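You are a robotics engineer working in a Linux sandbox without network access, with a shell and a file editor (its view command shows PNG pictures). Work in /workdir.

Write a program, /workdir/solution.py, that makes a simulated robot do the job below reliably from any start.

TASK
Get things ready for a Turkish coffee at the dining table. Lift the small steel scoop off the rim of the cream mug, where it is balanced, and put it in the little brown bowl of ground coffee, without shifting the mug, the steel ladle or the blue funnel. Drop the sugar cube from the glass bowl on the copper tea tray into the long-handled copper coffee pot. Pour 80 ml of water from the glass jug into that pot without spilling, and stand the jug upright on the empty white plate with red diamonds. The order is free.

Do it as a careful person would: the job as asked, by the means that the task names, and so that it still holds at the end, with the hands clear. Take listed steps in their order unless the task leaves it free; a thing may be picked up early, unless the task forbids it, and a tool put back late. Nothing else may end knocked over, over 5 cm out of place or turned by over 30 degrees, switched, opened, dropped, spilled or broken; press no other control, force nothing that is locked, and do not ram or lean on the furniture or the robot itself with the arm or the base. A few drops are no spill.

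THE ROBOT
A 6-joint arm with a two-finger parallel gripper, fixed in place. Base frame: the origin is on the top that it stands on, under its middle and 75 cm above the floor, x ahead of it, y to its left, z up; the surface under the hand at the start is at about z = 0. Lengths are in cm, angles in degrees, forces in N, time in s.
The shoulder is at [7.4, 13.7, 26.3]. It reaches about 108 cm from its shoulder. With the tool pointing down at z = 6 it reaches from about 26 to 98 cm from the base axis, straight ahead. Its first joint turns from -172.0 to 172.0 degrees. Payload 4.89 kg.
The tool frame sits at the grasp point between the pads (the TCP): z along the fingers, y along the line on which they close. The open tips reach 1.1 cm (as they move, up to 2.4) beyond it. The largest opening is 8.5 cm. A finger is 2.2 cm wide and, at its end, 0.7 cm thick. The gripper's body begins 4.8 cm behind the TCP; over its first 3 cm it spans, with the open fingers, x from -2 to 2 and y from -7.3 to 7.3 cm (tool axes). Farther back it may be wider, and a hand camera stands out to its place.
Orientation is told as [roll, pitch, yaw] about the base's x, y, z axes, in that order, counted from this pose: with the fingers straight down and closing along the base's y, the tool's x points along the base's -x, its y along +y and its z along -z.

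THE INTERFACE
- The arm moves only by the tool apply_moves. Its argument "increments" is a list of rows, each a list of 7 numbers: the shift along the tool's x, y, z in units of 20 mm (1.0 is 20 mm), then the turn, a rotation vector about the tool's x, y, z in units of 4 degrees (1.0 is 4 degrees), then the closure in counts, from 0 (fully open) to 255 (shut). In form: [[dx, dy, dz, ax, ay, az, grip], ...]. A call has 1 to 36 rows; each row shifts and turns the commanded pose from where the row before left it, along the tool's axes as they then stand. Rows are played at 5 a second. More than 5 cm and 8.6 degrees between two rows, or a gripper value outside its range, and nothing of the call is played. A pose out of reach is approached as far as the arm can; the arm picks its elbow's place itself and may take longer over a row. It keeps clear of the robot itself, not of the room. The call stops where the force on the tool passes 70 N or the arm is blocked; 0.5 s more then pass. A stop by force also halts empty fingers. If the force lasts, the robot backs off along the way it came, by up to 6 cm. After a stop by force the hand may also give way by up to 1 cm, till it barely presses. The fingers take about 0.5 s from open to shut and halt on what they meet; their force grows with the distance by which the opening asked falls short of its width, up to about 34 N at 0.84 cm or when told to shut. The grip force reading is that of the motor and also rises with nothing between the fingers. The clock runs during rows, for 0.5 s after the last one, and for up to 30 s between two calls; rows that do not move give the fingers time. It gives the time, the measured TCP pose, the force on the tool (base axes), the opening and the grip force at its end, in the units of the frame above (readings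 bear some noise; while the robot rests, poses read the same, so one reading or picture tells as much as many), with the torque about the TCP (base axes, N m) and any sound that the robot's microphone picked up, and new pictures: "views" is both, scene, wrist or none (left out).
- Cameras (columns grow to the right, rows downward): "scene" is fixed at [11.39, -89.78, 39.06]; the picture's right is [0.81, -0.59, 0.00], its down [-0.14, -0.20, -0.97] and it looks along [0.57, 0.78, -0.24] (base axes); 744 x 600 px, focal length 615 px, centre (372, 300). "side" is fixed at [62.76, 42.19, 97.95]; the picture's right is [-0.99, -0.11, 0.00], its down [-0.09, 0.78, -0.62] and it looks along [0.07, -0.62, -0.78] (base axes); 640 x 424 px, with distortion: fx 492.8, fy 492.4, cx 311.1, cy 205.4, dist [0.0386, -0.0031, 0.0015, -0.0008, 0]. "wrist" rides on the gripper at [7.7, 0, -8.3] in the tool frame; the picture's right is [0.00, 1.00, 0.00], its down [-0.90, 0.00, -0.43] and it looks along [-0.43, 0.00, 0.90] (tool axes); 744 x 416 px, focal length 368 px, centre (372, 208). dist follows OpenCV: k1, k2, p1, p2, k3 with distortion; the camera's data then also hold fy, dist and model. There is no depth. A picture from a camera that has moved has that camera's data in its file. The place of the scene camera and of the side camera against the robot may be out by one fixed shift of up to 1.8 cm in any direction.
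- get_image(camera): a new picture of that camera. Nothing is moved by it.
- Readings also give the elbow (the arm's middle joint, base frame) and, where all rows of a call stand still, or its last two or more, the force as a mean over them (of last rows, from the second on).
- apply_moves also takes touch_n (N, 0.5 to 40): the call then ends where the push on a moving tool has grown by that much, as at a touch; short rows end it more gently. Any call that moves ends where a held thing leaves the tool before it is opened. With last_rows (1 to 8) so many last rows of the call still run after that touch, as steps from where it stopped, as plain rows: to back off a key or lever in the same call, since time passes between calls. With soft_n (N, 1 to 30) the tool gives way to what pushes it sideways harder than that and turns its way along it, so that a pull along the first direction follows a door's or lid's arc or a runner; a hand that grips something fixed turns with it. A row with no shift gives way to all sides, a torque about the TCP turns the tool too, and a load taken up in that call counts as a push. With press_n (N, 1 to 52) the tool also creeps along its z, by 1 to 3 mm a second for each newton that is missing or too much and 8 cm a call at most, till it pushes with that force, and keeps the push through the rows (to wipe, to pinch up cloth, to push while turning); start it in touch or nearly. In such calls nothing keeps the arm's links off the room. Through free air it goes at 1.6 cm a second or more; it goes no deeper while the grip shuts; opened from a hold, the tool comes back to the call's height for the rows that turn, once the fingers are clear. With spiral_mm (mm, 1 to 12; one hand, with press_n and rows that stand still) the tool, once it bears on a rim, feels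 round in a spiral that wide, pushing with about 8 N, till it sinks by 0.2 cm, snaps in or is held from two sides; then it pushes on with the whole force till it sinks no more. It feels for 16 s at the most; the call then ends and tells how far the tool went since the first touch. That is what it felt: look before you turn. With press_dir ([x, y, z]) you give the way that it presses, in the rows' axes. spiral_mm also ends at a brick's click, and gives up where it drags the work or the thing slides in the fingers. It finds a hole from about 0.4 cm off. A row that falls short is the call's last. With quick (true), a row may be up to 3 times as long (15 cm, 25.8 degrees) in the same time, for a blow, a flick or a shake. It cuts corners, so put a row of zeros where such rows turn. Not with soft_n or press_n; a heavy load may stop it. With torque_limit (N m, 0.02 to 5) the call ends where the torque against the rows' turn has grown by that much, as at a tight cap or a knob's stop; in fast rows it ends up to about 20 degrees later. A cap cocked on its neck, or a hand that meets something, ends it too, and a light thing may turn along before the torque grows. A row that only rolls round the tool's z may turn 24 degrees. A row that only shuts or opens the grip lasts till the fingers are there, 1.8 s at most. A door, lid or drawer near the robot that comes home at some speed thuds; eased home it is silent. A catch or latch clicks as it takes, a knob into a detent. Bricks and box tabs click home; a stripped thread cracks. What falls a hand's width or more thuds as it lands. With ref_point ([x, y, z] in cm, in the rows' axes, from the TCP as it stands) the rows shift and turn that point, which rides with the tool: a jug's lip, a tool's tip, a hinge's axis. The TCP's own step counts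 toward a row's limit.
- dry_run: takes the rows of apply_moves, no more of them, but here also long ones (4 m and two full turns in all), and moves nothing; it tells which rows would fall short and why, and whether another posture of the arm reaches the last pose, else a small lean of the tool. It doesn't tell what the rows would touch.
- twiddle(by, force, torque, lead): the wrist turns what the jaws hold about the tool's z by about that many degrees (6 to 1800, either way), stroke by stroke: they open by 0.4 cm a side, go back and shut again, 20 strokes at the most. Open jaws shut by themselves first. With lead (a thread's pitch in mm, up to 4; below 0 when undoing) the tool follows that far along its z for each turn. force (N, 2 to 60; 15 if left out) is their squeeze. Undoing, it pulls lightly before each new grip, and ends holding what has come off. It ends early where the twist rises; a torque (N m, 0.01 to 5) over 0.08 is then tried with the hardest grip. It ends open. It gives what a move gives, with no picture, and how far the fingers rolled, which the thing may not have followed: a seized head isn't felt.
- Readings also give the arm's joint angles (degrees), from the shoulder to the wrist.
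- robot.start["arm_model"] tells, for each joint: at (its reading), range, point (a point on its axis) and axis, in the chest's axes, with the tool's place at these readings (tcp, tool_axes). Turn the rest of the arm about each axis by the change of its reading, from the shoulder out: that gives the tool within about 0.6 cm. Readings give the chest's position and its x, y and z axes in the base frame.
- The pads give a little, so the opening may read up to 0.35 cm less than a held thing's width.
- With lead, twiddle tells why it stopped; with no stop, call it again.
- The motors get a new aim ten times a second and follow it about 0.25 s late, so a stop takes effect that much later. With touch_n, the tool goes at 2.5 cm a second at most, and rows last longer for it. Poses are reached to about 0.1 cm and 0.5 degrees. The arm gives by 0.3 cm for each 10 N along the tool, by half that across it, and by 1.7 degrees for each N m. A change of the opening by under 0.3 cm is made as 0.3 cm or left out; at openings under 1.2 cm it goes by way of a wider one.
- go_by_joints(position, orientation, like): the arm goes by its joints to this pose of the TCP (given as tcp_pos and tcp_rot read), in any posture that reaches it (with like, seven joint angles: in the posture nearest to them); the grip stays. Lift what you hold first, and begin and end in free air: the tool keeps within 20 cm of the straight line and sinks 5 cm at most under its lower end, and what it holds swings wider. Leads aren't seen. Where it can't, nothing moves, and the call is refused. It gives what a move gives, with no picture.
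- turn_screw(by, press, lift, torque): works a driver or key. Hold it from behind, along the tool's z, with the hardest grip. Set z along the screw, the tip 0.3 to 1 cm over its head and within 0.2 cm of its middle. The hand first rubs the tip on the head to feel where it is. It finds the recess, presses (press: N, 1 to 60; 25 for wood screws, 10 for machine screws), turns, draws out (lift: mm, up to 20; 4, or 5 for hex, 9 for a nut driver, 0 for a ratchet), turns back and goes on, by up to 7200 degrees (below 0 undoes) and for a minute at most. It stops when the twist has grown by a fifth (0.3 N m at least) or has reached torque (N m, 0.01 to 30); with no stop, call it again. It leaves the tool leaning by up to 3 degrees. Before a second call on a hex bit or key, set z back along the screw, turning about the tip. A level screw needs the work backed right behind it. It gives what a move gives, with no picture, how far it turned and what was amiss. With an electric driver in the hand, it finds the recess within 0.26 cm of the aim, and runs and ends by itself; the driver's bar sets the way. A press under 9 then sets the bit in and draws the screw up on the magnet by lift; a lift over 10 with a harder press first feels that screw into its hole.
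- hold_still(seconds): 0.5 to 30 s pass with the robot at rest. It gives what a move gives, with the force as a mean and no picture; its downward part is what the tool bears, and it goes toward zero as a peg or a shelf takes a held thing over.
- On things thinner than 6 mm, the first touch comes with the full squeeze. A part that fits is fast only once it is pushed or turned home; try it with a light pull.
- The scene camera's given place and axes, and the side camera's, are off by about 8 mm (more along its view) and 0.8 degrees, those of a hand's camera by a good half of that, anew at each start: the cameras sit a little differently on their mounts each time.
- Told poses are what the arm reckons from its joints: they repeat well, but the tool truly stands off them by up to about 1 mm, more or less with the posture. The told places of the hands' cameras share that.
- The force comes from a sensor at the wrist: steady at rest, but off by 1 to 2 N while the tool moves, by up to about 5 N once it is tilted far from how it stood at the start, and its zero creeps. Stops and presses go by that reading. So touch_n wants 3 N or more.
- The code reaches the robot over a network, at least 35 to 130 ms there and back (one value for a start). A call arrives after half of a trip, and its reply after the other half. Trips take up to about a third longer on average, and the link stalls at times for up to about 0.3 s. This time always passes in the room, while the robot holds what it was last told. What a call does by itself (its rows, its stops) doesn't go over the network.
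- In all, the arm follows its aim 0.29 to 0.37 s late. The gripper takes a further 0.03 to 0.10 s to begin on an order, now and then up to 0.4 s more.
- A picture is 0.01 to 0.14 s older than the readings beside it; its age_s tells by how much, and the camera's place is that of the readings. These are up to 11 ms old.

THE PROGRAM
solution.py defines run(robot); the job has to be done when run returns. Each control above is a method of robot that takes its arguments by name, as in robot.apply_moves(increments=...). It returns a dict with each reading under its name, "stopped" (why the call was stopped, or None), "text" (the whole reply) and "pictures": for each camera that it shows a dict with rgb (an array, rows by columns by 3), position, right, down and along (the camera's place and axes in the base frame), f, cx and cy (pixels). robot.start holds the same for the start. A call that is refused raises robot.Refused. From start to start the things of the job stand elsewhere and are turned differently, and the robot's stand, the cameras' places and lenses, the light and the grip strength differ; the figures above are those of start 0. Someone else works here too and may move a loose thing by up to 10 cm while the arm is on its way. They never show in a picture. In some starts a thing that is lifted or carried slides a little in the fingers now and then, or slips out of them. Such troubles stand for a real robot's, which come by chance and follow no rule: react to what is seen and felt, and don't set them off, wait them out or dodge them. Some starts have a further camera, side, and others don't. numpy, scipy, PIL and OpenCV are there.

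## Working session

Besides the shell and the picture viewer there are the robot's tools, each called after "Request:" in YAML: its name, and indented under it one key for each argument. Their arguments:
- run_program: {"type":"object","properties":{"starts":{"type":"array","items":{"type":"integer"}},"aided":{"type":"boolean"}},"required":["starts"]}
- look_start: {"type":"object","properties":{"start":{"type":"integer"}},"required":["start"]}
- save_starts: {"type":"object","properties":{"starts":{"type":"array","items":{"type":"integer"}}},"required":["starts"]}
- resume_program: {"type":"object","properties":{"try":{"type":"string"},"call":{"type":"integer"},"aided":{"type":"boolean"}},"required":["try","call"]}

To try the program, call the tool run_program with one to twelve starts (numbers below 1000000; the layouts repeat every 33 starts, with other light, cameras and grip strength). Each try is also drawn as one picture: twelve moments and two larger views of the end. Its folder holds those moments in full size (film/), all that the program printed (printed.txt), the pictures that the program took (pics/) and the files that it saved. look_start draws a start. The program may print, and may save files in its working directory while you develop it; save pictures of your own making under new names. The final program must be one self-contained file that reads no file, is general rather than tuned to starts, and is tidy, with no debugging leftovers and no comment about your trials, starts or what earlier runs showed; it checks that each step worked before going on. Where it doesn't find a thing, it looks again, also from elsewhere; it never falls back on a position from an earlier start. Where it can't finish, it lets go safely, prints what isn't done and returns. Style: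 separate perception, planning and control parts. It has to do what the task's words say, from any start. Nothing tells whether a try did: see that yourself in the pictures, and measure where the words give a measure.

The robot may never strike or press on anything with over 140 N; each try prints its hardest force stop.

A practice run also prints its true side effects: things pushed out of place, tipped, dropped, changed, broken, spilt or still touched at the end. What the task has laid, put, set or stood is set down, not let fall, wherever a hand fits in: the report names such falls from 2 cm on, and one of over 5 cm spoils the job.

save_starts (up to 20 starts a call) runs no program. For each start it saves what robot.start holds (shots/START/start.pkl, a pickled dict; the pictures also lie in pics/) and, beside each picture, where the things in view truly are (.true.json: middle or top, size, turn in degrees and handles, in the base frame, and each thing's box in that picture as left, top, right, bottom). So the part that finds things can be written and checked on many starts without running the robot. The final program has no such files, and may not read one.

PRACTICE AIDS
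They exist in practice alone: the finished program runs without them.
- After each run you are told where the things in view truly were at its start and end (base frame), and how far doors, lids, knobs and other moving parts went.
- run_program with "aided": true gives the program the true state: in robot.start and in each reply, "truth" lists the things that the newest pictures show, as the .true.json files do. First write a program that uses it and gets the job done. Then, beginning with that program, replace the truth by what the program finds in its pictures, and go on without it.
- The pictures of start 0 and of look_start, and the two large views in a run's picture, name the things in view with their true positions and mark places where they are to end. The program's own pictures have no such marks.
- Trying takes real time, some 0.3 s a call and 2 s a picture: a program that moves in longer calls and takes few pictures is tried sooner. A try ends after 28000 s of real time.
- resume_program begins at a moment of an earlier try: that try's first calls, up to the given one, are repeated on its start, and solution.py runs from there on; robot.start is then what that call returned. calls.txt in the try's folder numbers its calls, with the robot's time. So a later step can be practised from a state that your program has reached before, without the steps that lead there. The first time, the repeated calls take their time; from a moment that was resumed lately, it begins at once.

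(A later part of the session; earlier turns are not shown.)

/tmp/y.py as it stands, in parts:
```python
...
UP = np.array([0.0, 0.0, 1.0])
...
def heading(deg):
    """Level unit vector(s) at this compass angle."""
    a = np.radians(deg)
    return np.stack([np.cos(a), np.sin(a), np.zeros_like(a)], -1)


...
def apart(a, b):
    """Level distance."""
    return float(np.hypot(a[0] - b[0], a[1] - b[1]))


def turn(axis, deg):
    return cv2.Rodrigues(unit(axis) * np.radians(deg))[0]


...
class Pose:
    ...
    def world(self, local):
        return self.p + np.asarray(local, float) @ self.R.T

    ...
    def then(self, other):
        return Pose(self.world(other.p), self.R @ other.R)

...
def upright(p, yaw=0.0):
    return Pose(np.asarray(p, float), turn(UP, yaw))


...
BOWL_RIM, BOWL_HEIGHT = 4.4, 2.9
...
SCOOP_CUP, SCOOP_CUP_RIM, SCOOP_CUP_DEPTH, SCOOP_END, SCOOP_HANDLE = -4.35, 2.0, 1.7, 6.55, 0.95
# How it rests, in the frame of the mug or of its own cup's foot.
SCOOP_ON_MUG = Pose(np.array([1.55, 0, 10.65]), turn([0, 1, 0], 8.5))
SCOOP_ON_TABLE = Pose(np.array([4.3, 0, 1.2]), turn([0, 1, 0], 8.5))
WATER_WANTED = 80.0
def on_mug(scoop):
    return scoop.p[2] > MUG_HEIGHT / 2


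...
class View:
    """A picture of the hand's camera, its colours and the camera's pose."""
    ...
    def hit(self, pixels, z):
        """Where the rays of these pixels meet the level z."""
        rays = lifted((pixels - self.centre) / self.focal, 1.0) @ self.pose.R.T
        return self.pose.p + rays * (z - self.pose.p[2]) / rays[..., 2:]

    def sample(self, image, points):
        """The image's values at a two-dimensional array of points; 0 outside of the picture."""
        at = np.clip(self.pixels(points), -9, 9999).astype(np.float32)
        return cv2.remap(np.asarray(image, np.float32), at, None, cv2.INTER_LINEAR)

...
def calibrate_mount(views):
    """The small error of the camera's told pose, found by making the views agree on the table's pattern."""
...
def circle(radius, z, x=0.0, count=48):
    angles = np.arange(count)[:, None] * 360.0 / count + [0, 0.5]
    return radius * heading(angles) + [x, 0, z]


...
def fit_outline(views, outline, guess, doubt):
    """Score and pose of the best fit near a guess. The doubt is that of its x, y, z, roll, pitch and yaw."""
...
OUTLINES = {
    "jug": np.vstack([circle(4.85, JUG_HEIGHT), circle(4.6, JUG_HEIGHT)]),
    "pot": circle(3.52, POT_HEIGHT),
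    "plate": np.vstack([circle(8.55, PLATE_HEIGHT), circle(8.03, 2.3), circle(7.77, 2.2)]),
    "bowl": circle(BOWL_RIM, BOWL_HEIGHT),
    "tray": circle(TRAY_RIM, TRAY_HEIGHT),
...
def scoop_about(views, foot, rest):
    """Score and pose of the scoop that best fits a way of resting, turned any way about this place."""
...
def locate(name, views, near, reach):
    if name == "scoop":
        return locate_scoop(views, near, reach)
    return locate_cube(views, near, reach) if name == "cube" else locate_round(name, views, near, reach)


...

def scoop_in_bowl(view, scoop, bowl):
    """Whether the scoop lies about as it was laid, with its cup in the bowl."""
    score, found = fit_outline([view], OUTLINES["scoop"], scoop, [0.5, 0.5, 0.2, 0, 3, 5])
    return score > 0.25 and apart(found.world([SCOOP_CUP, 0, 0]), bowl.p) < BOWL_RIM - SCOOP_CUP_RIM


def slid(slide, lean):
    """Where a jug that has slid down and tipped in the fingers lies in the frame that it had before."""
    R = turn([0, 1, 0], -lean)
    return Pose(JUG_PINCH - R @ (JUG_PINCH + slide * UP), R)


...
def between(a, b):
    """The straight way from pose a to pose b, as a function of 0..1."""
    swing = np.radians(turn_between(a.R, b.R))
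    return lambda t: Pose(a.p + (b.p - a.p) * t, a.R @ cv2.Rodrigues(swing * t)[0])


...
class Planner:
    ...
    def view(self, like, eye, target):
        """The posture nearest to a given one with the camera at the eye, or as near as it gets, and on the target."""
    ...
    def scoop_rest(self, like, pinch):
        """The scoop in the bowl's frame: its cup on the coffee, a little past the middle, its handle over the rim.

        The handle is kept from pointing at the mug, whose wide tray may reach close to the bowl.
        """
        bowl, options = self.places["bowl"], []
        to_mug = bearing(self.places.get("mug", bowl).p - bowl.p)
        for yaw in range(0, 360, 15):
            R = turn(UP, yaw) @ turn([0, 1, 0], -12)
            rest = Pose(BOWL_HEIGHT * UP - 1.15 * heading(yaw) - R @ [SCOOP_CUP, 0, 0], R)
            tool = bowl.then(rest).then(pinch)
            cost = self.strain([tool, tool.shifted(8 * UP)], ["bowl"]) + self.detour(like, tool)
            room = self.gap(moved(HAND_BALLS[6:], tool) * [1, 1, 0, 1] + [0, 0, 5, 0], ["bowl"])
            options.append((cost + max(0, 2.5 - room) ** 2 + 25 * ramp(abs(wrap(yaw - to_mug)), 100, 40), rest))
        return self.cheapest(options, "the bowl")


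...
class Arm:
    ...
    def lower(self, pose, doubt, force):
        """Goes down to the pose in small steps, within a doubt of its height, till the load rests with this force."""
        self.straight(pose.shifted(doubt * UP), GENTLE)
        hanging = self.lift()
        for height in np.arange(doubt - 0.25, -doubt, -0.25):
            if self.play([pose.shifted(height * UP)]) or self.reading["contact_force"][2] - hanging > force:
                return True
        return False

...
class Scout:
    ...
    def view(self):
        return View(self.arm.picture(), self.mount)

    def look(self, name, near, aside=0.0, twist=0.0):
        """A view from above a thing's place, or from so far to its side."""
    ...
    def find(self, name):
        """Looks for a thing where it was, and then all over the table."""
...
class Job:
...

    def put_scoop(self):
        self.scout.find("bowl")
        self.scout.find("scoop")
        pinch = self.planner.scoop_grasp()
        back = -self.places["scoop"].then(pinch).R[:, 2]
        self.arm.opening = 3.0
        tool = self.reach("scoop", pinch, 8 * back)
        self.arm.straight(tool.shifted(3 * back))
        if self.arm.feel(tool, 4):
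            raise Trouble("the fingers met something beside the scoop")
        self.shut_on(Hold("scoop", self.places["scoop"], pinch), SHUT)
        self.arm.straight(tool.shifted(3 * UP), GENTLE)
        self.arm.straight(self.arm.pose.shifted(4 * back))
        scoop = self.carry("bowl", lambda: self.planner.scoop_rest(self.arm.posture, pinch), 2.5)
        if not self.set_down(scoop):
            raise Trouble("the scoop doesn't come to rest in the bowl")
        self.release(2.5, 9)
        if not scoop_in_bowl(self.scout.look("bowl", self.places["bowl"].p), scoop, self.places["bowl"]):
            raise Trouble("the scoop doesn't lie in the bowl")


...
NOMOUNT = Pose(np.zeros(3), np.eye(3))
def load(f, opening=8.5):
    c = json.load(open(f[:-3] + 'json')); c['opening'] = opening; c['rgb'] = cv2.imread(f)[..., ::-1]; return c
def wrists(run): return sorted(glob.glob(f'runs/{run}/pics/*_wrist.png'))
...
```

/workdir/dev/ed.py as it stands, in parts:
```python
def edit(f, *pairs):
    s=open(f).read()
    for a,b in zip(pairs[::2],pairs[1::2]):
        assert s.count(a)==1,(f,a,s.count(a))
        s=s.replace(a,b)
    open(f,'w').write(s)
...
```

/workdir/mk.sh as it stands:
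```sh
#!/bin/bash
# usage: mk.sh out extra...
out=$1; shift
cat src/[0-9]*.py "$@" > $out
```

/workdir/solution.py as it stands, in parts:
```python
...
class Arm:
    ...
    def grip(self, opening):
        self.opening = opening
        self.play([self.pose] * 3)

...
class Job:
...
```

View /workdir/v/s1.png

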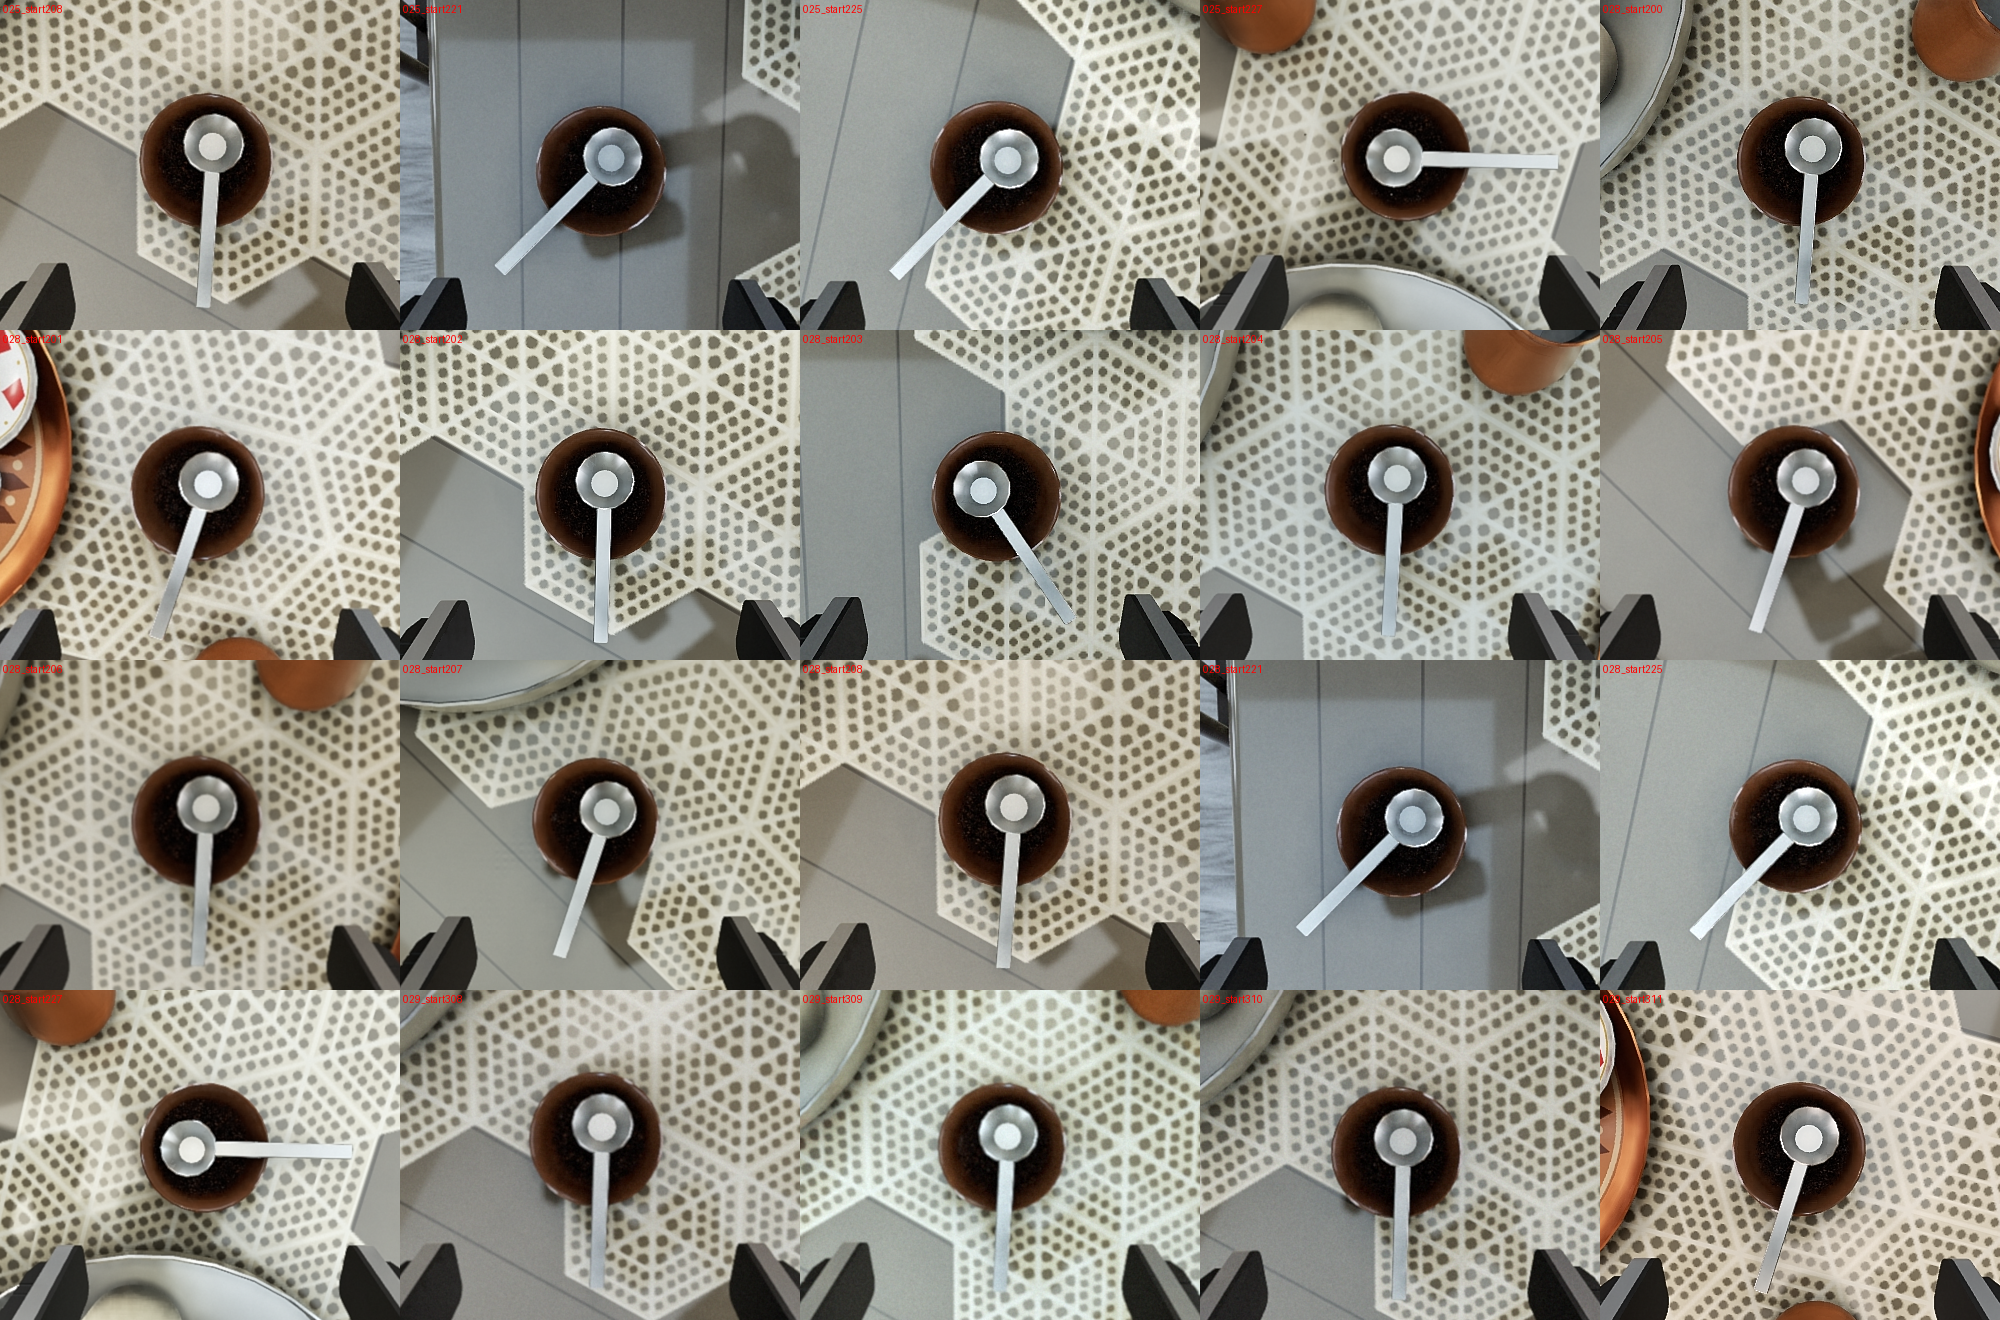

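View /workdir/v/s2.png

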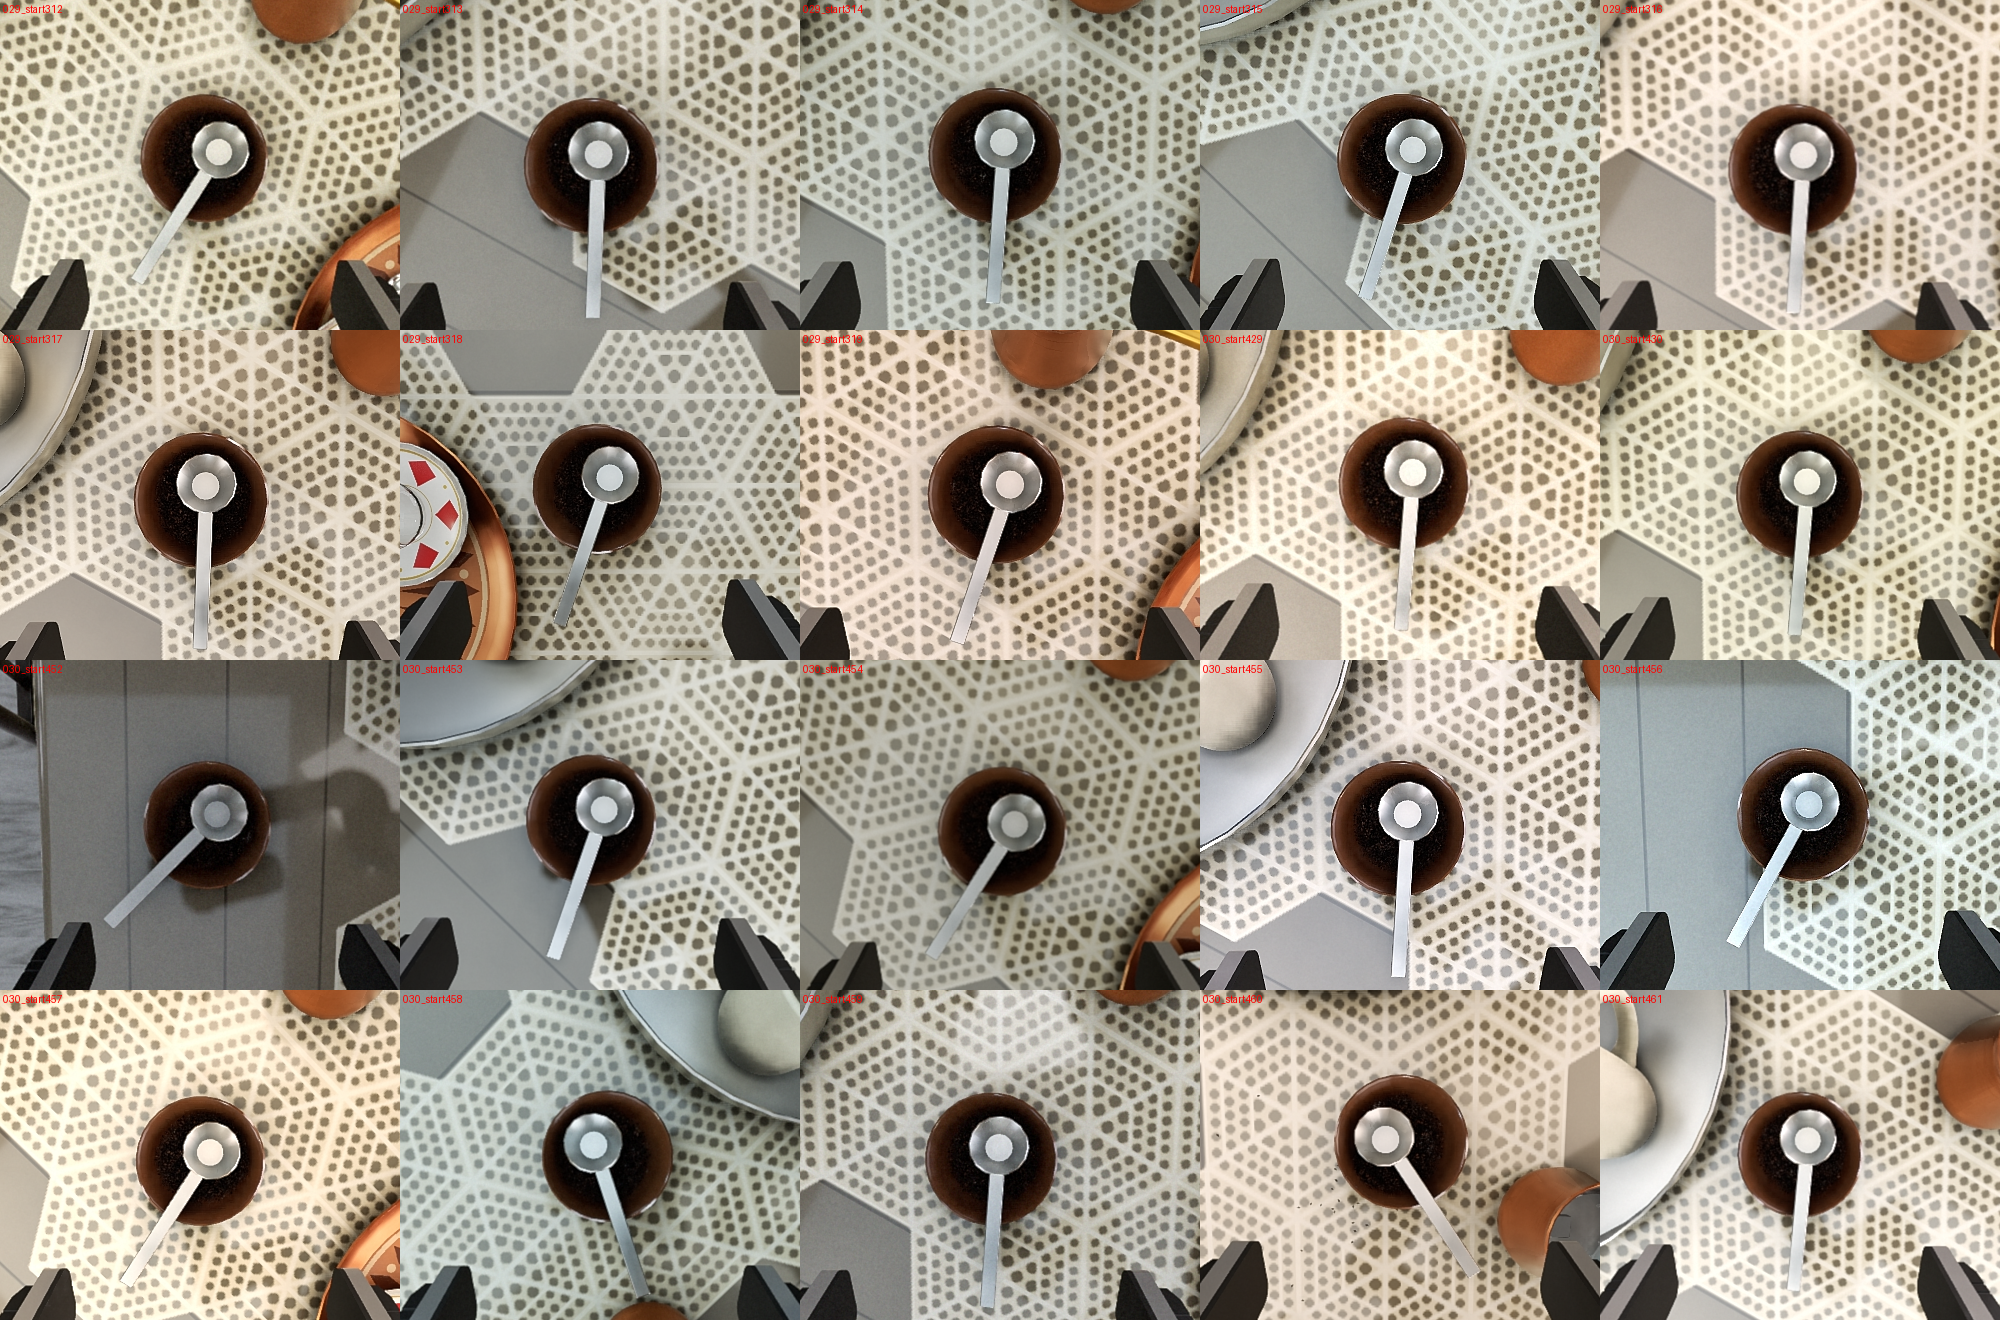

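```bash
cd /workdir; python3 - <<'EOF'
import glob, json
for r in sorted(glob.glob('runs/02[4589]_*')+glob.glob('runs/030_*')):
    L=[l.split() for l in open(r+'/calls.txt') if l[0].isdigit()]
    out=[]
    for i,l in enumerate(L):
        if l[-1]=='hold_still':
            n=0
            while i+n+1<len(L) and float(L[i+n+1][1])-float(L[i+n][1])<1.25: n+=1
            out.append(n)
    print(r[5:], int(r.split('start')[1])%33, out, end=' | ')
EOF
```

```text
024_start100 1 [8, 5, 0] | 024_start101 2 [7, 7, 7, 7, 5] | 024_start102 3 [2, 7, 5, 0] | 024_start103 4 [6, 6, 0] | 024_start104 5 [6, 5, 0] | 024_start122 23 [7, 7, 5, 0] | 024_start128 29 [6, 4, 0] | 024_start22 22 [6, 5, 0] | 024_start25 25 [14, 7, 7] | 024_start28 28 [6, 6, 0] | 024_start31 31 [6, 7, 0] | 024_start32 32 [8, 6, 5, 5, 0] | 025_start200 2 [6, 6] | 025_start201 3 [11, 5, 6, 5] | 025_start202 4 [8, 6, 7] | 025_start203 5 [6, 5] | 025_start204 6 [6, 5] | 025_start205 7 [6, 5] | 025_start206 8 [6, 6] | 025_start207 9 [6, 6] | 025_start208 10 [5, 5] | 025_start221 23 [6, 5] | 025_start225 27 [6, 6] | 025_start227 29 [7, 6, 4] | 028_start200 2 [4, 5, 0] | 028_start201 3 [6, 6, 0] | 028_start202 4 [6, 4, 0] | 028_start203 5 [6, 6, 0] | 028_start204 6 [6, 5, 0] | 028_start205 7 [6, 6, 0] | 028_start206 8 [7, 7, 7, 0] | 028_start207 9 [6, 6, 0] | 028_start208 10 [6, 5, 0] | 028_start221 23 [5, 5, 0] | 028_start225 27 [6, 7, 0] | 028_start227 29 [6, 5, 0] | 029_start308 11 [7, 8, 6] | 029_start309 12 [5, 5] | 029_start310 13 [6, 5] | 029_start311 14 [7, 6] | 029_start312 15 [7, 6] | 029_start313 16 [10, 5, 6] | 029_start314 17 [6, 5] | 029_start315 18 [6, 5] | 029_start316 19 [6, 5] | 029_start317 20 [7, 5] | 029_start318 21 [7, 5] | 029_start319 22 [6, 6] | 030_start429 0 [6, 5] | 030_start430 1 [8, 6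, 5] | 030_start452 23 [6, 5] | 030_start453 24 [6, 5] | 030_start454 25 [6, 5] | 030_start455 26 [13, 15, 5, 6] | 030_start456 27 [6, 1] | 030_start457 28 [6, 6] | 030_start458 29 [8, 5] | 030_start459 30 [6, 4] | 030_start460 31 [6, 7] | 030_start461 32 [6, 5] | 
```

```bash
cd /workdir; python3 - <<'EOF'
import sys; sys.path.insert(0,'dev')
from ed import *
edit('src/15_things.py','''# How it rests, in the frame of the mug or of its own cup's foot.
SCOOP_ON_MUG = Pose(np.array([1.55, 0, 10.65]), turn([0, 1, 0], 8.5))
''','''# How it rests, in the frame of the mug, of the bowl or of its own cup's foot.
SCOOP_ON_MUG = Pose(np.array([1.55, 0, 10.65]), turn([0, 1, 0], 8.5))
SCOOP_IN_BOWL = Pose(np.array([3.1, 0, 3.8]), turn([0, 1, 0], -12))
''')
edit('src/50_plan.py','''            R = turn(UP, yaw) @ turn([0, 1, 0], -12)
            rest = Pose(BOWL_HEIGHT * UP - 1.15 * heading(yaw) - R @ [SCOOP_CUP, 0, 0], R)
''','''            rest = upright(np.zeros(3), yaw).then(SCOOP_IN_BOWL)
''')
edit('src/34_locate.py','''def scoop_in_bowl(view, scoop, bowl):
    """Whether the scoop lies about as it was laid, with its cup in the bowl."""
    score, found = fit_outline([view], OUTLINES["scoop"], scoop, [0.5, 0.5, 0.2, 0, 3, 5])
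    return score > 0.25 and apart(''','''def scoop_in_bowl(view, bowl):
    """Whether a view from above shows the scoop with its cup in the bowl."""
    guess = scoop_about([view], bowl.p, SCOOP_IN_BOWL)[1]
    score, found = fit_outline([view], OUTLINES["scoop"], guess, [0.5, 0.5, 0.2, 0, 3, 2])
    return score > 0.37 and apart(''')
edit('src/60_arm.py','''        """Goes down to the pose in small steps, within a doubt of its height, till the load rests with this force."""''',
'''        """Steps down through the doubt about the pose's height and a bit more, till the load rests with this force."""''',
'np.arange(doubt - 0.25, -doubt, -0.25)','np.arange(doubt - 0.25, -doubt - 0.6, -0.25)')
edit('src/70_job.py','''    def put_scoop(self):
        self.scout.find("bowl")
''','''    def scoop_laid(self):
        bowl = self.places.get("bowl")
        return bowl is not None and scoop_in_bowl(self.scout.look("bowl", bowl.p), bowl)

    def put_scoop(self):
        if self.scoop_laid():
            return
        self.scout.find("bowl")
''','''        if not scoop_in_bowl(self.scout.look("bowl", self.places["bowl"].p), scoop, self.places["bowl"]):
''','''        if not self.scoop_laid():
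''')
EOF
cat > /tmp/x.py <<'EOF'
from multiprocessing import Pool
R0 = turn([0, 1, 0], -12); print(BOWL_HEIGHT * UP - 1.15 * heading(0) - R0 @ [SCOOP_CUP, 0, 0])
def sc(view, bowl):
    guess = scoop_about([view], bowl.p, SCOOP_IN_BOWL)[1]
    score, found = fit_outline([view], OUTLINES["scoop"], guess, [0.5, 0.5, 0.2, 0, 3, 2])
    return round(score, 2), round(apart(found.world([SCOOP_CUP, 0, 0]), bowl.p), 2)
def one(run):
    W = wrists(run); mount = calibrate_mount([View(load(f), NOMOUNT) for f in W[1:9]])
    k = -10 if '308' in run else -6
    v = View(load(W[k]), mount); bowl = locate('bowl', [v], v.hit(v.centre + [0, -35], 0), 13)
    if bowl is None: return run, None
    return run, sc(v, bowl), sc(View(load(W[-1]), mount), bowl)
if __name__ == '__main__':
    runs = [os.path.basename(r) for r in sorted(glob.glob('runs/025_*') + glob.glob('runs/029_*') + glob.glob('runs/030_*'))]
    with Pool(2) as p:
        for r in p.imap(one, runs): print(*r)
EOF
./mk.sh /tmp/y.py dev/truth.py dev/load.py dev/logs.py /tmp/x.py && OMP_NUM_THREADS=1 python3 /tmp/y.py; for r in runs/028_*; do echo $r $(grep -h " level \|POURED" $r/notes.txt | sed 's/tilts.*//' | cut -d' ' -f2- | tr '\n' '|'); done
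```

```text
[3.10494206 0.         3.80441586]
025_start200 (0.15, 2.15) (0.61, 1.17)
025_start201 (0.16, 1.43) (0.51, 1.14)
025_start202 (0.16, 1.31) (0.63, 1.2)
025_start203 (0.19, 1.36) (0.52, 1.27)
025_start204 (0.15, 2.12) (0.54, 1.4)
025_start205 (0.45, 2.0) (0.66, 1.34)
025_start206 (0.22, 1.66) (0.56, 1.19)
025_start207 (0.19, 2.5) (0.66, 1.26)
025_start208 (0.26, 2.23) (0.62, 1.37)
025_start221 (0.21, 1.86) (0.67, 1.25)
025_start225 (0.21, 2.1) (0.66, 1.18)
025_start227 (0.16, 1.87) (0.58, 0.76)
029_start308 (0.24, 1.2) (0.51, 1.09)
029_start309 (0.19, 1.99) (0.51, 1.06)
029_start310 (0.27, 0.9) (0.55, 1.2)
029_start311 (0.17, 1.69) (0.55, 1.15)
029_start312 (0.14, 2.11) (0.54, 1.3)
029_start313 (0.19, 2.43) (0.65, 1.09)
029_start314 (0.17, 2.25) (0.58, 1.2)
029_start315 (0.25, 2.38) (0.53, 1.19)
029_start316 (0.18, 2.16) (0.53, 1.43)
029_start317 (0.19, 1.87) (0.57, 1.28)
029_start318 (0.15, 1.74) (0.58, 1.3)
029_start319 (0.19, 2.23) (0.54, 1.34)
030_start429 (0.18, 2.47) (0.56, 1.16)
030_start430 (0.21, 2.29) (0.57, 1.18)
030_start452 (0.13, 1.27) (0.65, 1.36)
030_start453 (0.14, 1.74) (0.69, 1.32)
030_start454 (0.17, 2.29) (0.55, 1.22)
030_start455 (0.14, 2.14) (0.6, 1.31)
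030_start456 (0.35, 3.08) (0.67, 0.99)
030_start457 (0.17, 2.51) (0.55, 1.1)
030_start458 (0.21, 1.78) (0.54, 1.4)
030_start459 (0.17, 1.39) (0.59, 1.13)
030_start460 (0.17, 2.77) (0.53, 1.11)
030_start461 (0.21, 1.65) (0.56, 1.34)
runs/028_start200 level 7.915 onset 62.8|POURED 51.6 total gauge 51.6 expected 49.6 onset 62.8 -> was 62.67 |POURED 32.8 total gauge 84.4 expected 28.4 onset 64.62 -> was 64.23 |
runs/028_start201 level 7.461 onset 64.47|POURED 45.6 total gauge 45.6 expected 49.6 onset 64.47 -> was 64.72 |POURED 38.9 total gauge 84.5 expected 34.4 onset 66.44 -> was 66.09 |
runs/028_start202 level 7.306 onset 65.04|POURED 44.9 total gauge 44.9 expected 49.6 onset 65.04 -> was 65.34 |POURED 34.1 total gauge 79.0 expected 35.1 onset 67.04 -> was 67.12 |
runs/028_start203 level 7.612 onset 63.91|POURED 51.2 total gauge 51.2 expected 49.6 onset 63.91 -> was 63.81 |POURED 25.9 total gauge 77.1 expected 28.8 onset 65.74 -> was 66.01 |
runs/028_start204 level 8.325 onset 61.29|POURED 36.1 total gauge 36.1 expected 49.6 onset 61.29 -> was 62.18 |POURED 42.1 total gauge 78.2 expected 43.9 onset 63.55 -> was 63.67 |
runs/028_start205 level 6.937 onset 66.4|POURED 49.1 total gauge 49.1 expected 49.6 onset 66.4 -> was 66.43 |POURED 25.9 total gauge 75.0 expected 30.9 onset 68.28 -> was 68.74 |POURED 8.1 total gauge 83.1 expected 5.0 onset 69.72 -> was 69.08 |
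runs/028_start206 level 6.807 onset 66.87|POURED 41.4 total gauge 41.4 expected 49.6 onset 66.87 -> was 67.41 |POURED 36.9 total gauge 78.3 expected 38.6 onset 68.97 -> was 69.1 |
runs/028_start207 level 7.498 onset 64.33|POURED 50.6 total gauge 50.6 expected 49.6 onset 64.33 -> was 64.27 |POURED 27.8 total gauge 78.4 expected 29.4 onset 66.18 -> was 66.32 |
runs/028_start208 level 6.859 onset 66.68|POURED 54.6 total gauge 54.6 expected 49.6 onset 66.68 -> was 66.37 |POURED 25.1 total gauge 79.7 expected 25.4 onset 68.43 -> was 68.46 |
runs/028_start221 level 7.387 onset 64.74|POURED 51.8 total gauge 51.8 expected 49.6 onset 64.74 -> was 64.6 |POURED 27.2 total gauge 79.0 expected 28.2 onset 66.55 -> was 66.65 |
runs/028_start225 level 6.609 onset 67.6|POURED 46.2 total gauge 46.2 expected 49.6 onset 67.6 -> was 67.82 |POURED 29.9 total gauge 76.1 expected 33.8 onset 69.56 -> was 69.88 |
runs/028_start227 level 6.5 onset 68.0|POURED 42.2 total gauge 42.2 expected 49.6 onset 68.0 -> was 68.49 |POURED 43.9 total gauge 86.1 expected 37.8 onset 70.08 -> was 69.62 |
```

```bash
cd /workdir; python3 - <<'EOF'
import sys; sys.path.insert(0,'dev')
from ed import *
between('src/34_locate.py','def scoop_in_bowl','def slid(','''def scoop_in_bowl(view, bowl):
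    """Whether a view from above shows the scoop in the bowl, its cup bright against the coffee."""
    guess = scoop_about([view], bowl.p, SCOOP_IN_BOWL)[1]
    score, found = fit_outline([view], OUTLINES["scoop"], guess, [0.5, 0.5, 0.2, 0, 3, 2])
    cup = found.world(circle(1.4, 0, SCOOP_CUP))
    bright = np.percentile(view.sample(view.light, cup), 20) > -1.3
    return score > 0.33 and bright and apart(cup.mean((0, 1)), bowl.p) < BOWL_RIM - SCOOP_CUP_RIM


''')
edit('src/70_job.py','''        bowl = self.places.get("bowl")
        return bowl is not None and scoop_in_bowl(self.scout.look("bowl", bowl.p), bowl)
''','''        scoop, bowl = self.places.get("scoop"), self.places.get("bowl")
        if bowl is None or (scoop is not None and on_mug(scoop)):
            return False
        return scoop_in_bowl(self.scout.look("bowl", bowl.p), bowl)
''')
EOF
grep -n "def scoop_in_bowl" -A12 src/34_locate.py
cat > /tmp/x.py <<'EOF'
from multiprocessing import Pool
def sc(view, bowl):
    guess = scoop_about([view], bowl.p, SCOOP_IN_BOWL)[1]
    score, found = fit_outline([view], OUTLINES["scoop"], guess, [0.5, 0.5, 0.2, 0, 3, 2])
    cup = found.world(circle(1.4, 0, SCOOP_CUP))
    return round(score, 2), round(float(np.percentile(view.sample(view.light, cup), 20)), 2), bool(scoop_in_bowl(view, bowl))
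def one(run):
    W = wrists(run); mount = calibrate_mount([View(load(f), NOMOUNT) for f in W[1:9]])
    k = -10 if '308' in run else -6
    v = View(load(W[k]), mount); bowl = locate('bowl', [v], v.hit(v.centre + [0, -35], 0), 13)
    if bowl is None: return run, None
    return run, sc(v, bowl), sc(View(load(W[-1]), mount), bowl)
if __name__ == '__main__':
    runs = [os.path.basename(r) for r in sorted(glob.glob('runs/024_*') + glob.glob('runs/025_*') + glob.glob('runs/029_*') + glob.glob('runs/030_*'))]
    with Pool(2) as p:
        for r in p.imap(one, runs): print(*r)
EOF
./mk.sh /tmp/y.py dev/truth.py dev/load.py dev/logs.py /tmp/x.py && OMP_NUM_THREADS=1 python3 /tmp/y.py
```

```text
130:def scoop_in_bowl(view, bowl):
131-    """Whether a view from above shows the scoop in the bowl, its cup bright against the coffee."""
132-    guess = scoop_about([view], bowl.p, SCOOP_IN_BOWL)[1]
133-    score, found = fit_outline([view], OUTLINES["scoop"], guess, [0.5, 0.5, 0.2, 0, 3, 2])
134-    cup = found.world(circle(1.4, 0, SCOOP_CUP))
135-    bright = np.percentile(view.sample(view.light, cup), 20) > -1.3
136-    return score > 0.33 and bright and apart(cup.mean((0, 1)), bowl.p) < BOWL_RIM - SCOOP_CUP_RIM
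137-
138-
139-def slid(slide, lean):
140-    """Where a jug that has slid down and tipped in the fingers lies in the frame that it had before."""
141-    R = turn([0, 1, 0], -lean)
142-    return Pose(JUG_PINCH - R @ (JUG_PINCH + slide * UP), R)
024_start100 (0.18, -2.41, False) (0.58, -0.58, True)
024_start101 (0.15, -2.49, False) (0.59, -0.66, True)
024_start102 (0.16, -2.3, False) (0.53, -0.53, True)
024_start103 (0.15, -2.44, False) (0.63, -0.51, True)
024_start104 (0.21, -2.24, False) (0.49, -0.52, True)
024_start122 (0.22, -2.32, False) (0.7, -0.33, True)
024_start128 (0.2, -2.67, False) (0.64, -0.44, True)
024_start22 (0.14, -2.52, False) (0.54, -0.58, True)
024_start25 (0.14, -0.73, False) (0.54, -0.6, True)
024_start28 (0.16, -2.29, False) (0.55, -0.62, True)
024_start31 (0.16, -2.44, False) (0.54, -0.66, True)
024_start32 (0.18, -2.39, False) (0.57, -0.63, True)
025_start200 (0.15, -2.41, False) (0.61, -0.61, True)
025_start201 (0.16, -2.3, False) (0.51, -0.49, True)
025_start202 (0.16, -2.43, False) (0.63, -0.56, True)
025_start203 (0.19, -2.49, False) (0.52, -0.61, True)
025_start204 (0.15, -2.22, False) (0.54, -0.53, True)
025_start205 (0.45, -2.37, False) (0.66, -0.5, True)
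025_start206 (0.22, -2.46, False) (0.56, -0.55, True)
025_start207 (0.19, -2.26, False) (0.66, -0.53, True)
025_start208 (0.26, -2.41, False) (0.62, -0.49, True)
025_start221 (0.21, -2.37, False) (0.67, -0.37, True)
025_start225 (0.21, -2.16, False) (0.66, -0.48, True)
025_start227 (0.16, -2.37, False) (0.58, -0.4, True)
029_start308 (0.24, -2.3, False) (0.51, -0.5, True)
029_start309 (0.19, -2.32, False) (0.51, -0.5, True)
029_start310 (0.27, -2.61, False) (0.55, -0.57, True)
029_start311 (0.17, -2.33, False) (0.55, -0.53, True)
029_start312 (0.14, -2.42, False) (0.54, -0.57, True)
029_start313 (0.19, -2.38, False) (0.65, -0.64, True)
029_start314 (0.17, -2.33, False) (0.58, -0.55, True)
029_start315 (0.25, -2.25, False) (0.53, -0.52, True)
029_start316 (0.18, -2.27, False) (0.53, -0.54, True)
029_start317 (0.19, -2.37, False) (0.57, -0.56, True)
029_start318 (0.15, -2.44, False) (0.58, -0.52, True)
029_start319 (0.19, -2.55, False) (0.54, -0.56, True)
030_start429 (0.18, -2.28, False) (0.56, -0.48, True)
030_start430 (0.21, -2.5, False) (0.57, -0.57, True)
030_start452 (0.13, -2.33, False) (0.65, -0.35, True)
030_start453 (0.14, -2.71, False) (0.69, -0.63, True)
030_start454 (0.17, -2.28, False) (0.55, -0.56, True)
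030_start455 (0.14, -2.28, False) (0.6, -0.53, True)
030_start456 (0.35, -2.22, False) (0.67, -0.5, True)
030_start457 (0.17, -2.19, False) (0.55, -0.49, True)
030_start458 (0.21, -2.44, False) (0.54, -0.61, True)
030_start459 (0.17, -2.57, False) (0.59, -0.63, True)
030_start460 (0.17, -2.44, False) (0.53, -0.6, True)
030_start461 (0.21, -2.32, False) (0.56, -0.52, True)
```

```bash
cd /workdir; cat > /tmp/hack.py <<'EOF'

Job.pour_water = Job.stand_jug = Job.drop_cube = lambda self: None
_set_down = Job.set_down; DONE = []
def set_down(self, pose):
    if DONE: return _set_down(self, pose)
    DONE.append(1); b = self.places['bowl'].p
    mode = 0 if b[0] > 80 else 1
    print('forced fault', mode)
    if mode == 0:
        _set_down(self, pose); return False
    self.arm.grip(2.5)
Job.set_down = set_down
EOF
./mk.sh solution.py /tmp/hack.py; python3 -c "import solution"
```

```text
(no output)
```

Request:
run_program:
  starts: [200,201,202,225]
  aided: true

```text
start 200: the program ran to its end; ended at 142 s after 56 calls; force stops 0; side effects: none; picture: runs/032_start200/film.png
truly, at the start (base frame, cm): ladle middle [111.0, -27.0, 4.8], turned 90.0 degrees; funnel middle [122.0, -26.0, 6.7], turned 90.0 degrees; mug middle [101.0, -27.8, 5.2], turned -90.0 degrees; coffee scoop middle [101.0, -24.3, 9.9], turned 90.0 degrees; ground coffee bowl middle [82.5, -28.3, 1.5], turned -56.0 degrees; copper coffee pot middle [71.5, -43.0, 5.3], turned 180.0 degrees; glass jug middle [81.8, -6.3, 8.5], turned 70.0 degrees; meze plate middle [38.5, 1.4, 1.3], turned 128.0 degrees
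truly, at the end (base frame, cm): ladle middle [111.0, -27.0, 4.8], turned 90.0 degrees; funnel middle [122.0, -26.0, 6.7], turned 90.0 degrees; mug middle [101.0, -27.8, 5.2], turned -90.0 degrees; coffee scoop middle [80.4, -25.6, 2.5], turned 116.0 degrees; ground coffee bowl middle [82.5, -28.3, 1.5], turned -56.0 degrees; copper coffee pot middle [71.5, -43.0, 5.3], turned 180.0 degrees; glass jug middle [81.8, -6.3, 8.5], turned 70.0 degrees; meze plate middle [38.5, 1.4, 1.3], turned 128.0 degrees; tea glass middle [53.0, -26.0, 5.6], turned 0.0 degrees; tea saucer middle [53.0, -26.0, 1.5], turned 0.0 degrees; tea spoon middle [55.5, -36.1, 0.6], turned 90.0 degrees; round baking tray middle [112.0, -27.0, 1.8], turned 0.0 degrees; tea tray middle [47.0, -32.0, 1.0], turned 0.0 degrees; sugar bowl middle [47.0, -38.5, 2.0], turned 0.0 degrees; tea glass middle [41.0, -26.0, 5.6], turned 0.0 degrees; tea saucer middle [41.0, -26.0, 1.5], turned 0.0 degrees
truly, parts that move: coffee mill crank turns from 0 (shut) to 360 (open) degrees: -0 at the start, -0 to -0 on the way, -0 at the end
forced fault 0
Trouble: the scoop doesn't come to rest in the bowl
All done, with 0 ml in the pot.

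start 201: the program ran to its end; ended at 1090 s after 470 calls; force stops 0; side effects: none; picture: runs/032_start201/film.png
truly, at the start (base frame, cm): ladle middle [111.0, -27.0, 4.8], turned 90.0 degrees; funnel middle [122.0, -26.0, 6.7], turned 90.0 degrees; mug middle [101.0, -27.8, 5.2], turned -90.0 degrees; coffee scoop middle [101.0, -24.3, 9.9], turned 90.0 degrees; ground coffee bowl middle [70.2, -29.4, 1.5], turned 57.0 degrees; sugar cube middle [46.1, -39.4, 1.5], turned 4.0 degrees; copper coffee pot middle [71.5, -43.0, 5.3], turned 180.0 degrees; glass jug middle [67.4, 6.9, 8.5], turned -151.0 degrees; meze plate middle [42.5, -3.3, 1.3], turned -62.0 degrees; coffee mill crank middle [23.5, -31.0, 19.3], turned to -0.0 degrees (shut 0.0, open 360.0); tea glass middle [41.0, -26.0, 5.6], turned 0.0 degrees; hand coffee mill middle [23.5, -25.0, 8.5], turned 180.0 degrees; coffee cup middle [23.5, -23.5, 3.8], turned 90.0 degrees; tea spoon middle [38.5, -36.1, 0.6], turned 90.0 degrees; nutcracker lever middle [20.1, -65.0, 16.9], turned to -0.0 degrees (shut 0.0, open 60.0); tea saucer middle [41.0, -26.0, 1.5], turned 0.0 degrees
truly, at the end (base frame, cm): ladle middle [111.0, -27.0, 4.8], turned 90.0 degrees; funnel middle [122.0, -26.0, 6.7], turned 90.0 degrees; mug middle [101.0, -27.8, 5.2], turned -90.0 degrees; coffee scoop middle [67.3, -36.9, 0.9], turned -27.0 degrees; ground coffee bowl middle [70.2, -29.4, 1.5], turned 57.0 degrees; sugar cube middle [46.1, -39.4, 1.5], turned 4.0 degrees; copper coffee pot middle [71.5, -43.0, 5.3], turned 180.0 degrees; glass jug middle [67.4, 6.9, 8.5], turned -151.0 degrees; meze plate middle [42.5, -3.3, 1.3], turned -62.0 degrees
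truly, parts that move: coffee mill crank turns from 0 (shut) to 360 (open) degrees: -0 at the start, -0 to -0 on the way, -0 at the end; nutcracker lever turns from 0 (shut) to 60 (open) degrees: -0 at the start, -0 to -0 on the way, -0 at the end
forced fault 1
Trouble: the load has slipped in the fingers or out of them
Trouble: the scoop is nowhere to be seen
Trouble: the scoop is nowhere to be seen
Trouble: the scoop is nowhere to be seen
Trouble: the scoop is nowhere to be seen
Trouble: the scoop is nowhere to be seen
Trouble: the scoop is nowhere to be seen
Trouble: the scoop is nowhere to be seen
Trouble: the scoop is nowhere to be seen
Not done: put the scoop into the bowl (the scoop is nowhere to be seen)

start 202: the program ran to its end; ended at 131 s after 48 calls; force stops 0; side effects: none; picture: runs/032_start202/film.png
truly, at the start (base frame, cm): ladle middle [111.0, -27.0, 4.8], turned 90.0 degrees; funnel middle [122.0, -26.0, 6.7], turned 90.0 degrees; mug middle [101.0, -27.8, 5.2], turned -90.0 degrees; coffee scoop middle [101.0, -24.3, 9.9], turned 90.0 degrees; ground coffee bowl middle [75.5, -19.4, 1.5], turned 155.0 degrees; sugar cube middle [46.1, -39.4, 1.5], turned 4.0 degrees; copper coffee pot middle [71.5, -43.0, 5.3], turned 180.0 degrees; glass jug middle [78.2, 3.8, 8.5], turned -172.0 degrees; meze plate middle [44.4, -3.6, 1.3], turned 160.0 degrees
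truly, at the end (base frame, cm): ladle middle [111.0, -27.0, 4.8], turned 90.0 degrees; funnel middle [122.0, -26.0, 6.7], turned 90.0 degrees; mug middle [101.0, -27.8, 5.2], turned -90.0 degrees; coffee scoop middle [73.8, -16.3, 2.5], turned 116.0 degrees; ground coffee bowl middle [75.5, -19.4, 1.5], turned 155.0 degrees; sugar cube middle [46.1, -39.4, 1.5], turned 4.0 degrees; copper coffee pot middle [71.5, -43.0, 5.3], turned 180.0 degrees; glass jug middle [78.2, 3.8, 8.5], turned -172.0 degrees; meze plate middle [44.4, -3.6, 1.3], turned 160.0 degrees; tea glass middle [53.0, -26.0, 5.6], turned 0.0 degrees; tea saucer middle [53.0, -26.0, 1.5], turned 0.0 degrees; tea spoon middle [55.5, -36.1, 0.6], turned 90.0 degrees; tea tray middle [47.0, -32.0, 1.0], turned 0.0 degrees; tea glass middle [41.0, -26.0, 5.6], turned 0.0 degrees; tea saucer middle [41.0, -26.0, 1.5], turned 0.0 degrees; sugar bowl middle [47.0, -38.5, 2.0], turned 0.0 degrees
truly, parts that move: coffee mill crank turns from 0 (shut) to 360 (open) degrees: -0 at the start, -0 to -0 on the way, -0 at the end
forced fault 1
Trouble: the load has slipped in the fingers or out of them
All done, with 0 ml in the pot.

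start 225: the program ran to its end; ended at 116 s after 47 calls; force stops 0; side effects: none; picture: runs/032_start225/film.png
truly, at the start (base frame, cm): ladle middle [22.6, -31.1, 4.8], turned -45.0 degrees; funnel middle [15.6, -39.6, 6.7], turned -45.0 degrees; mug middle [29.1, -23.5, 5.2], turned 135.0 degrees; coffee scoop middle [31.6, -25.9, 9.9], turned -45.0 degrees; ground coffee bowl middle [54.5, -18.4, 1.5], turned -69.0 degrees; sugar cube middle [59.7, 23.6, 1.5], turned -131.0 degrees; copper coffee pot middle [39.3, 8.2, 5.3], turned 45.0 degrees; glass jug middle [74.0, -30.0, 8.5], turned -130.0 degrees; meze plate middle [98.2, 0.8, 1.3], turned -10.0 degrees
truly, at the end (base frame, cm): ladle middle [22.6, -31.1, 4.8], turned -45.0 degrees; funnel middle [15.6, -39.6, 6.7], turned -45.0 degrees; mug middle [29.1, -23.5, 5.2], turned 135.0 degrees; coffee scoop middle [58.6, -17.1, 2.6], turned 20.0 degrees; ground coffee bowl middle [54.5, -18.4, 1.5], turned -69.0 degrees; sugar cube middle [59.7, 23.6, 1.5], turned -131.0 degrees; copper coffee pot middle [39.3, 8.2, 5.3], turned 45.0 degrees; glass jug middle [74.0, -30.0, 8.5], turned -130.0 degrees; meze plate middle [98.2, 0.8, 1.3], turned -10.0 degrees; tea glass middle [64.3, 9.2, 5.6], turned -135.0 degrees; tea saucer middle [64.3, 9.2, 1.5], turned -135.0 degrees; tea spoon middle [55.4, 14.6, 0.6], turned -45.0 degrees; tea tray middle [64.3, 17.7, 1.0], turned -135.0 degrees; tea glass middle [72.8, 17.7, 5.6], turned -135.0 degrees; tea saucer middle [72.8, 17.7, 1.5], turned -135.0 degrees; sugar bowl middle [59.7, 22.3, 2.0], turned -135.0 degrees
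truly, parts that move: coffee mill crank turns from 0 (shut) to 360 (open) degrees: -0 at the start, -0 to -0 on the way, -0 at the end
forced fault 1
Trouble: the load has slipped in the fingers or out of them
All done, with 0 ml in the pot.
```

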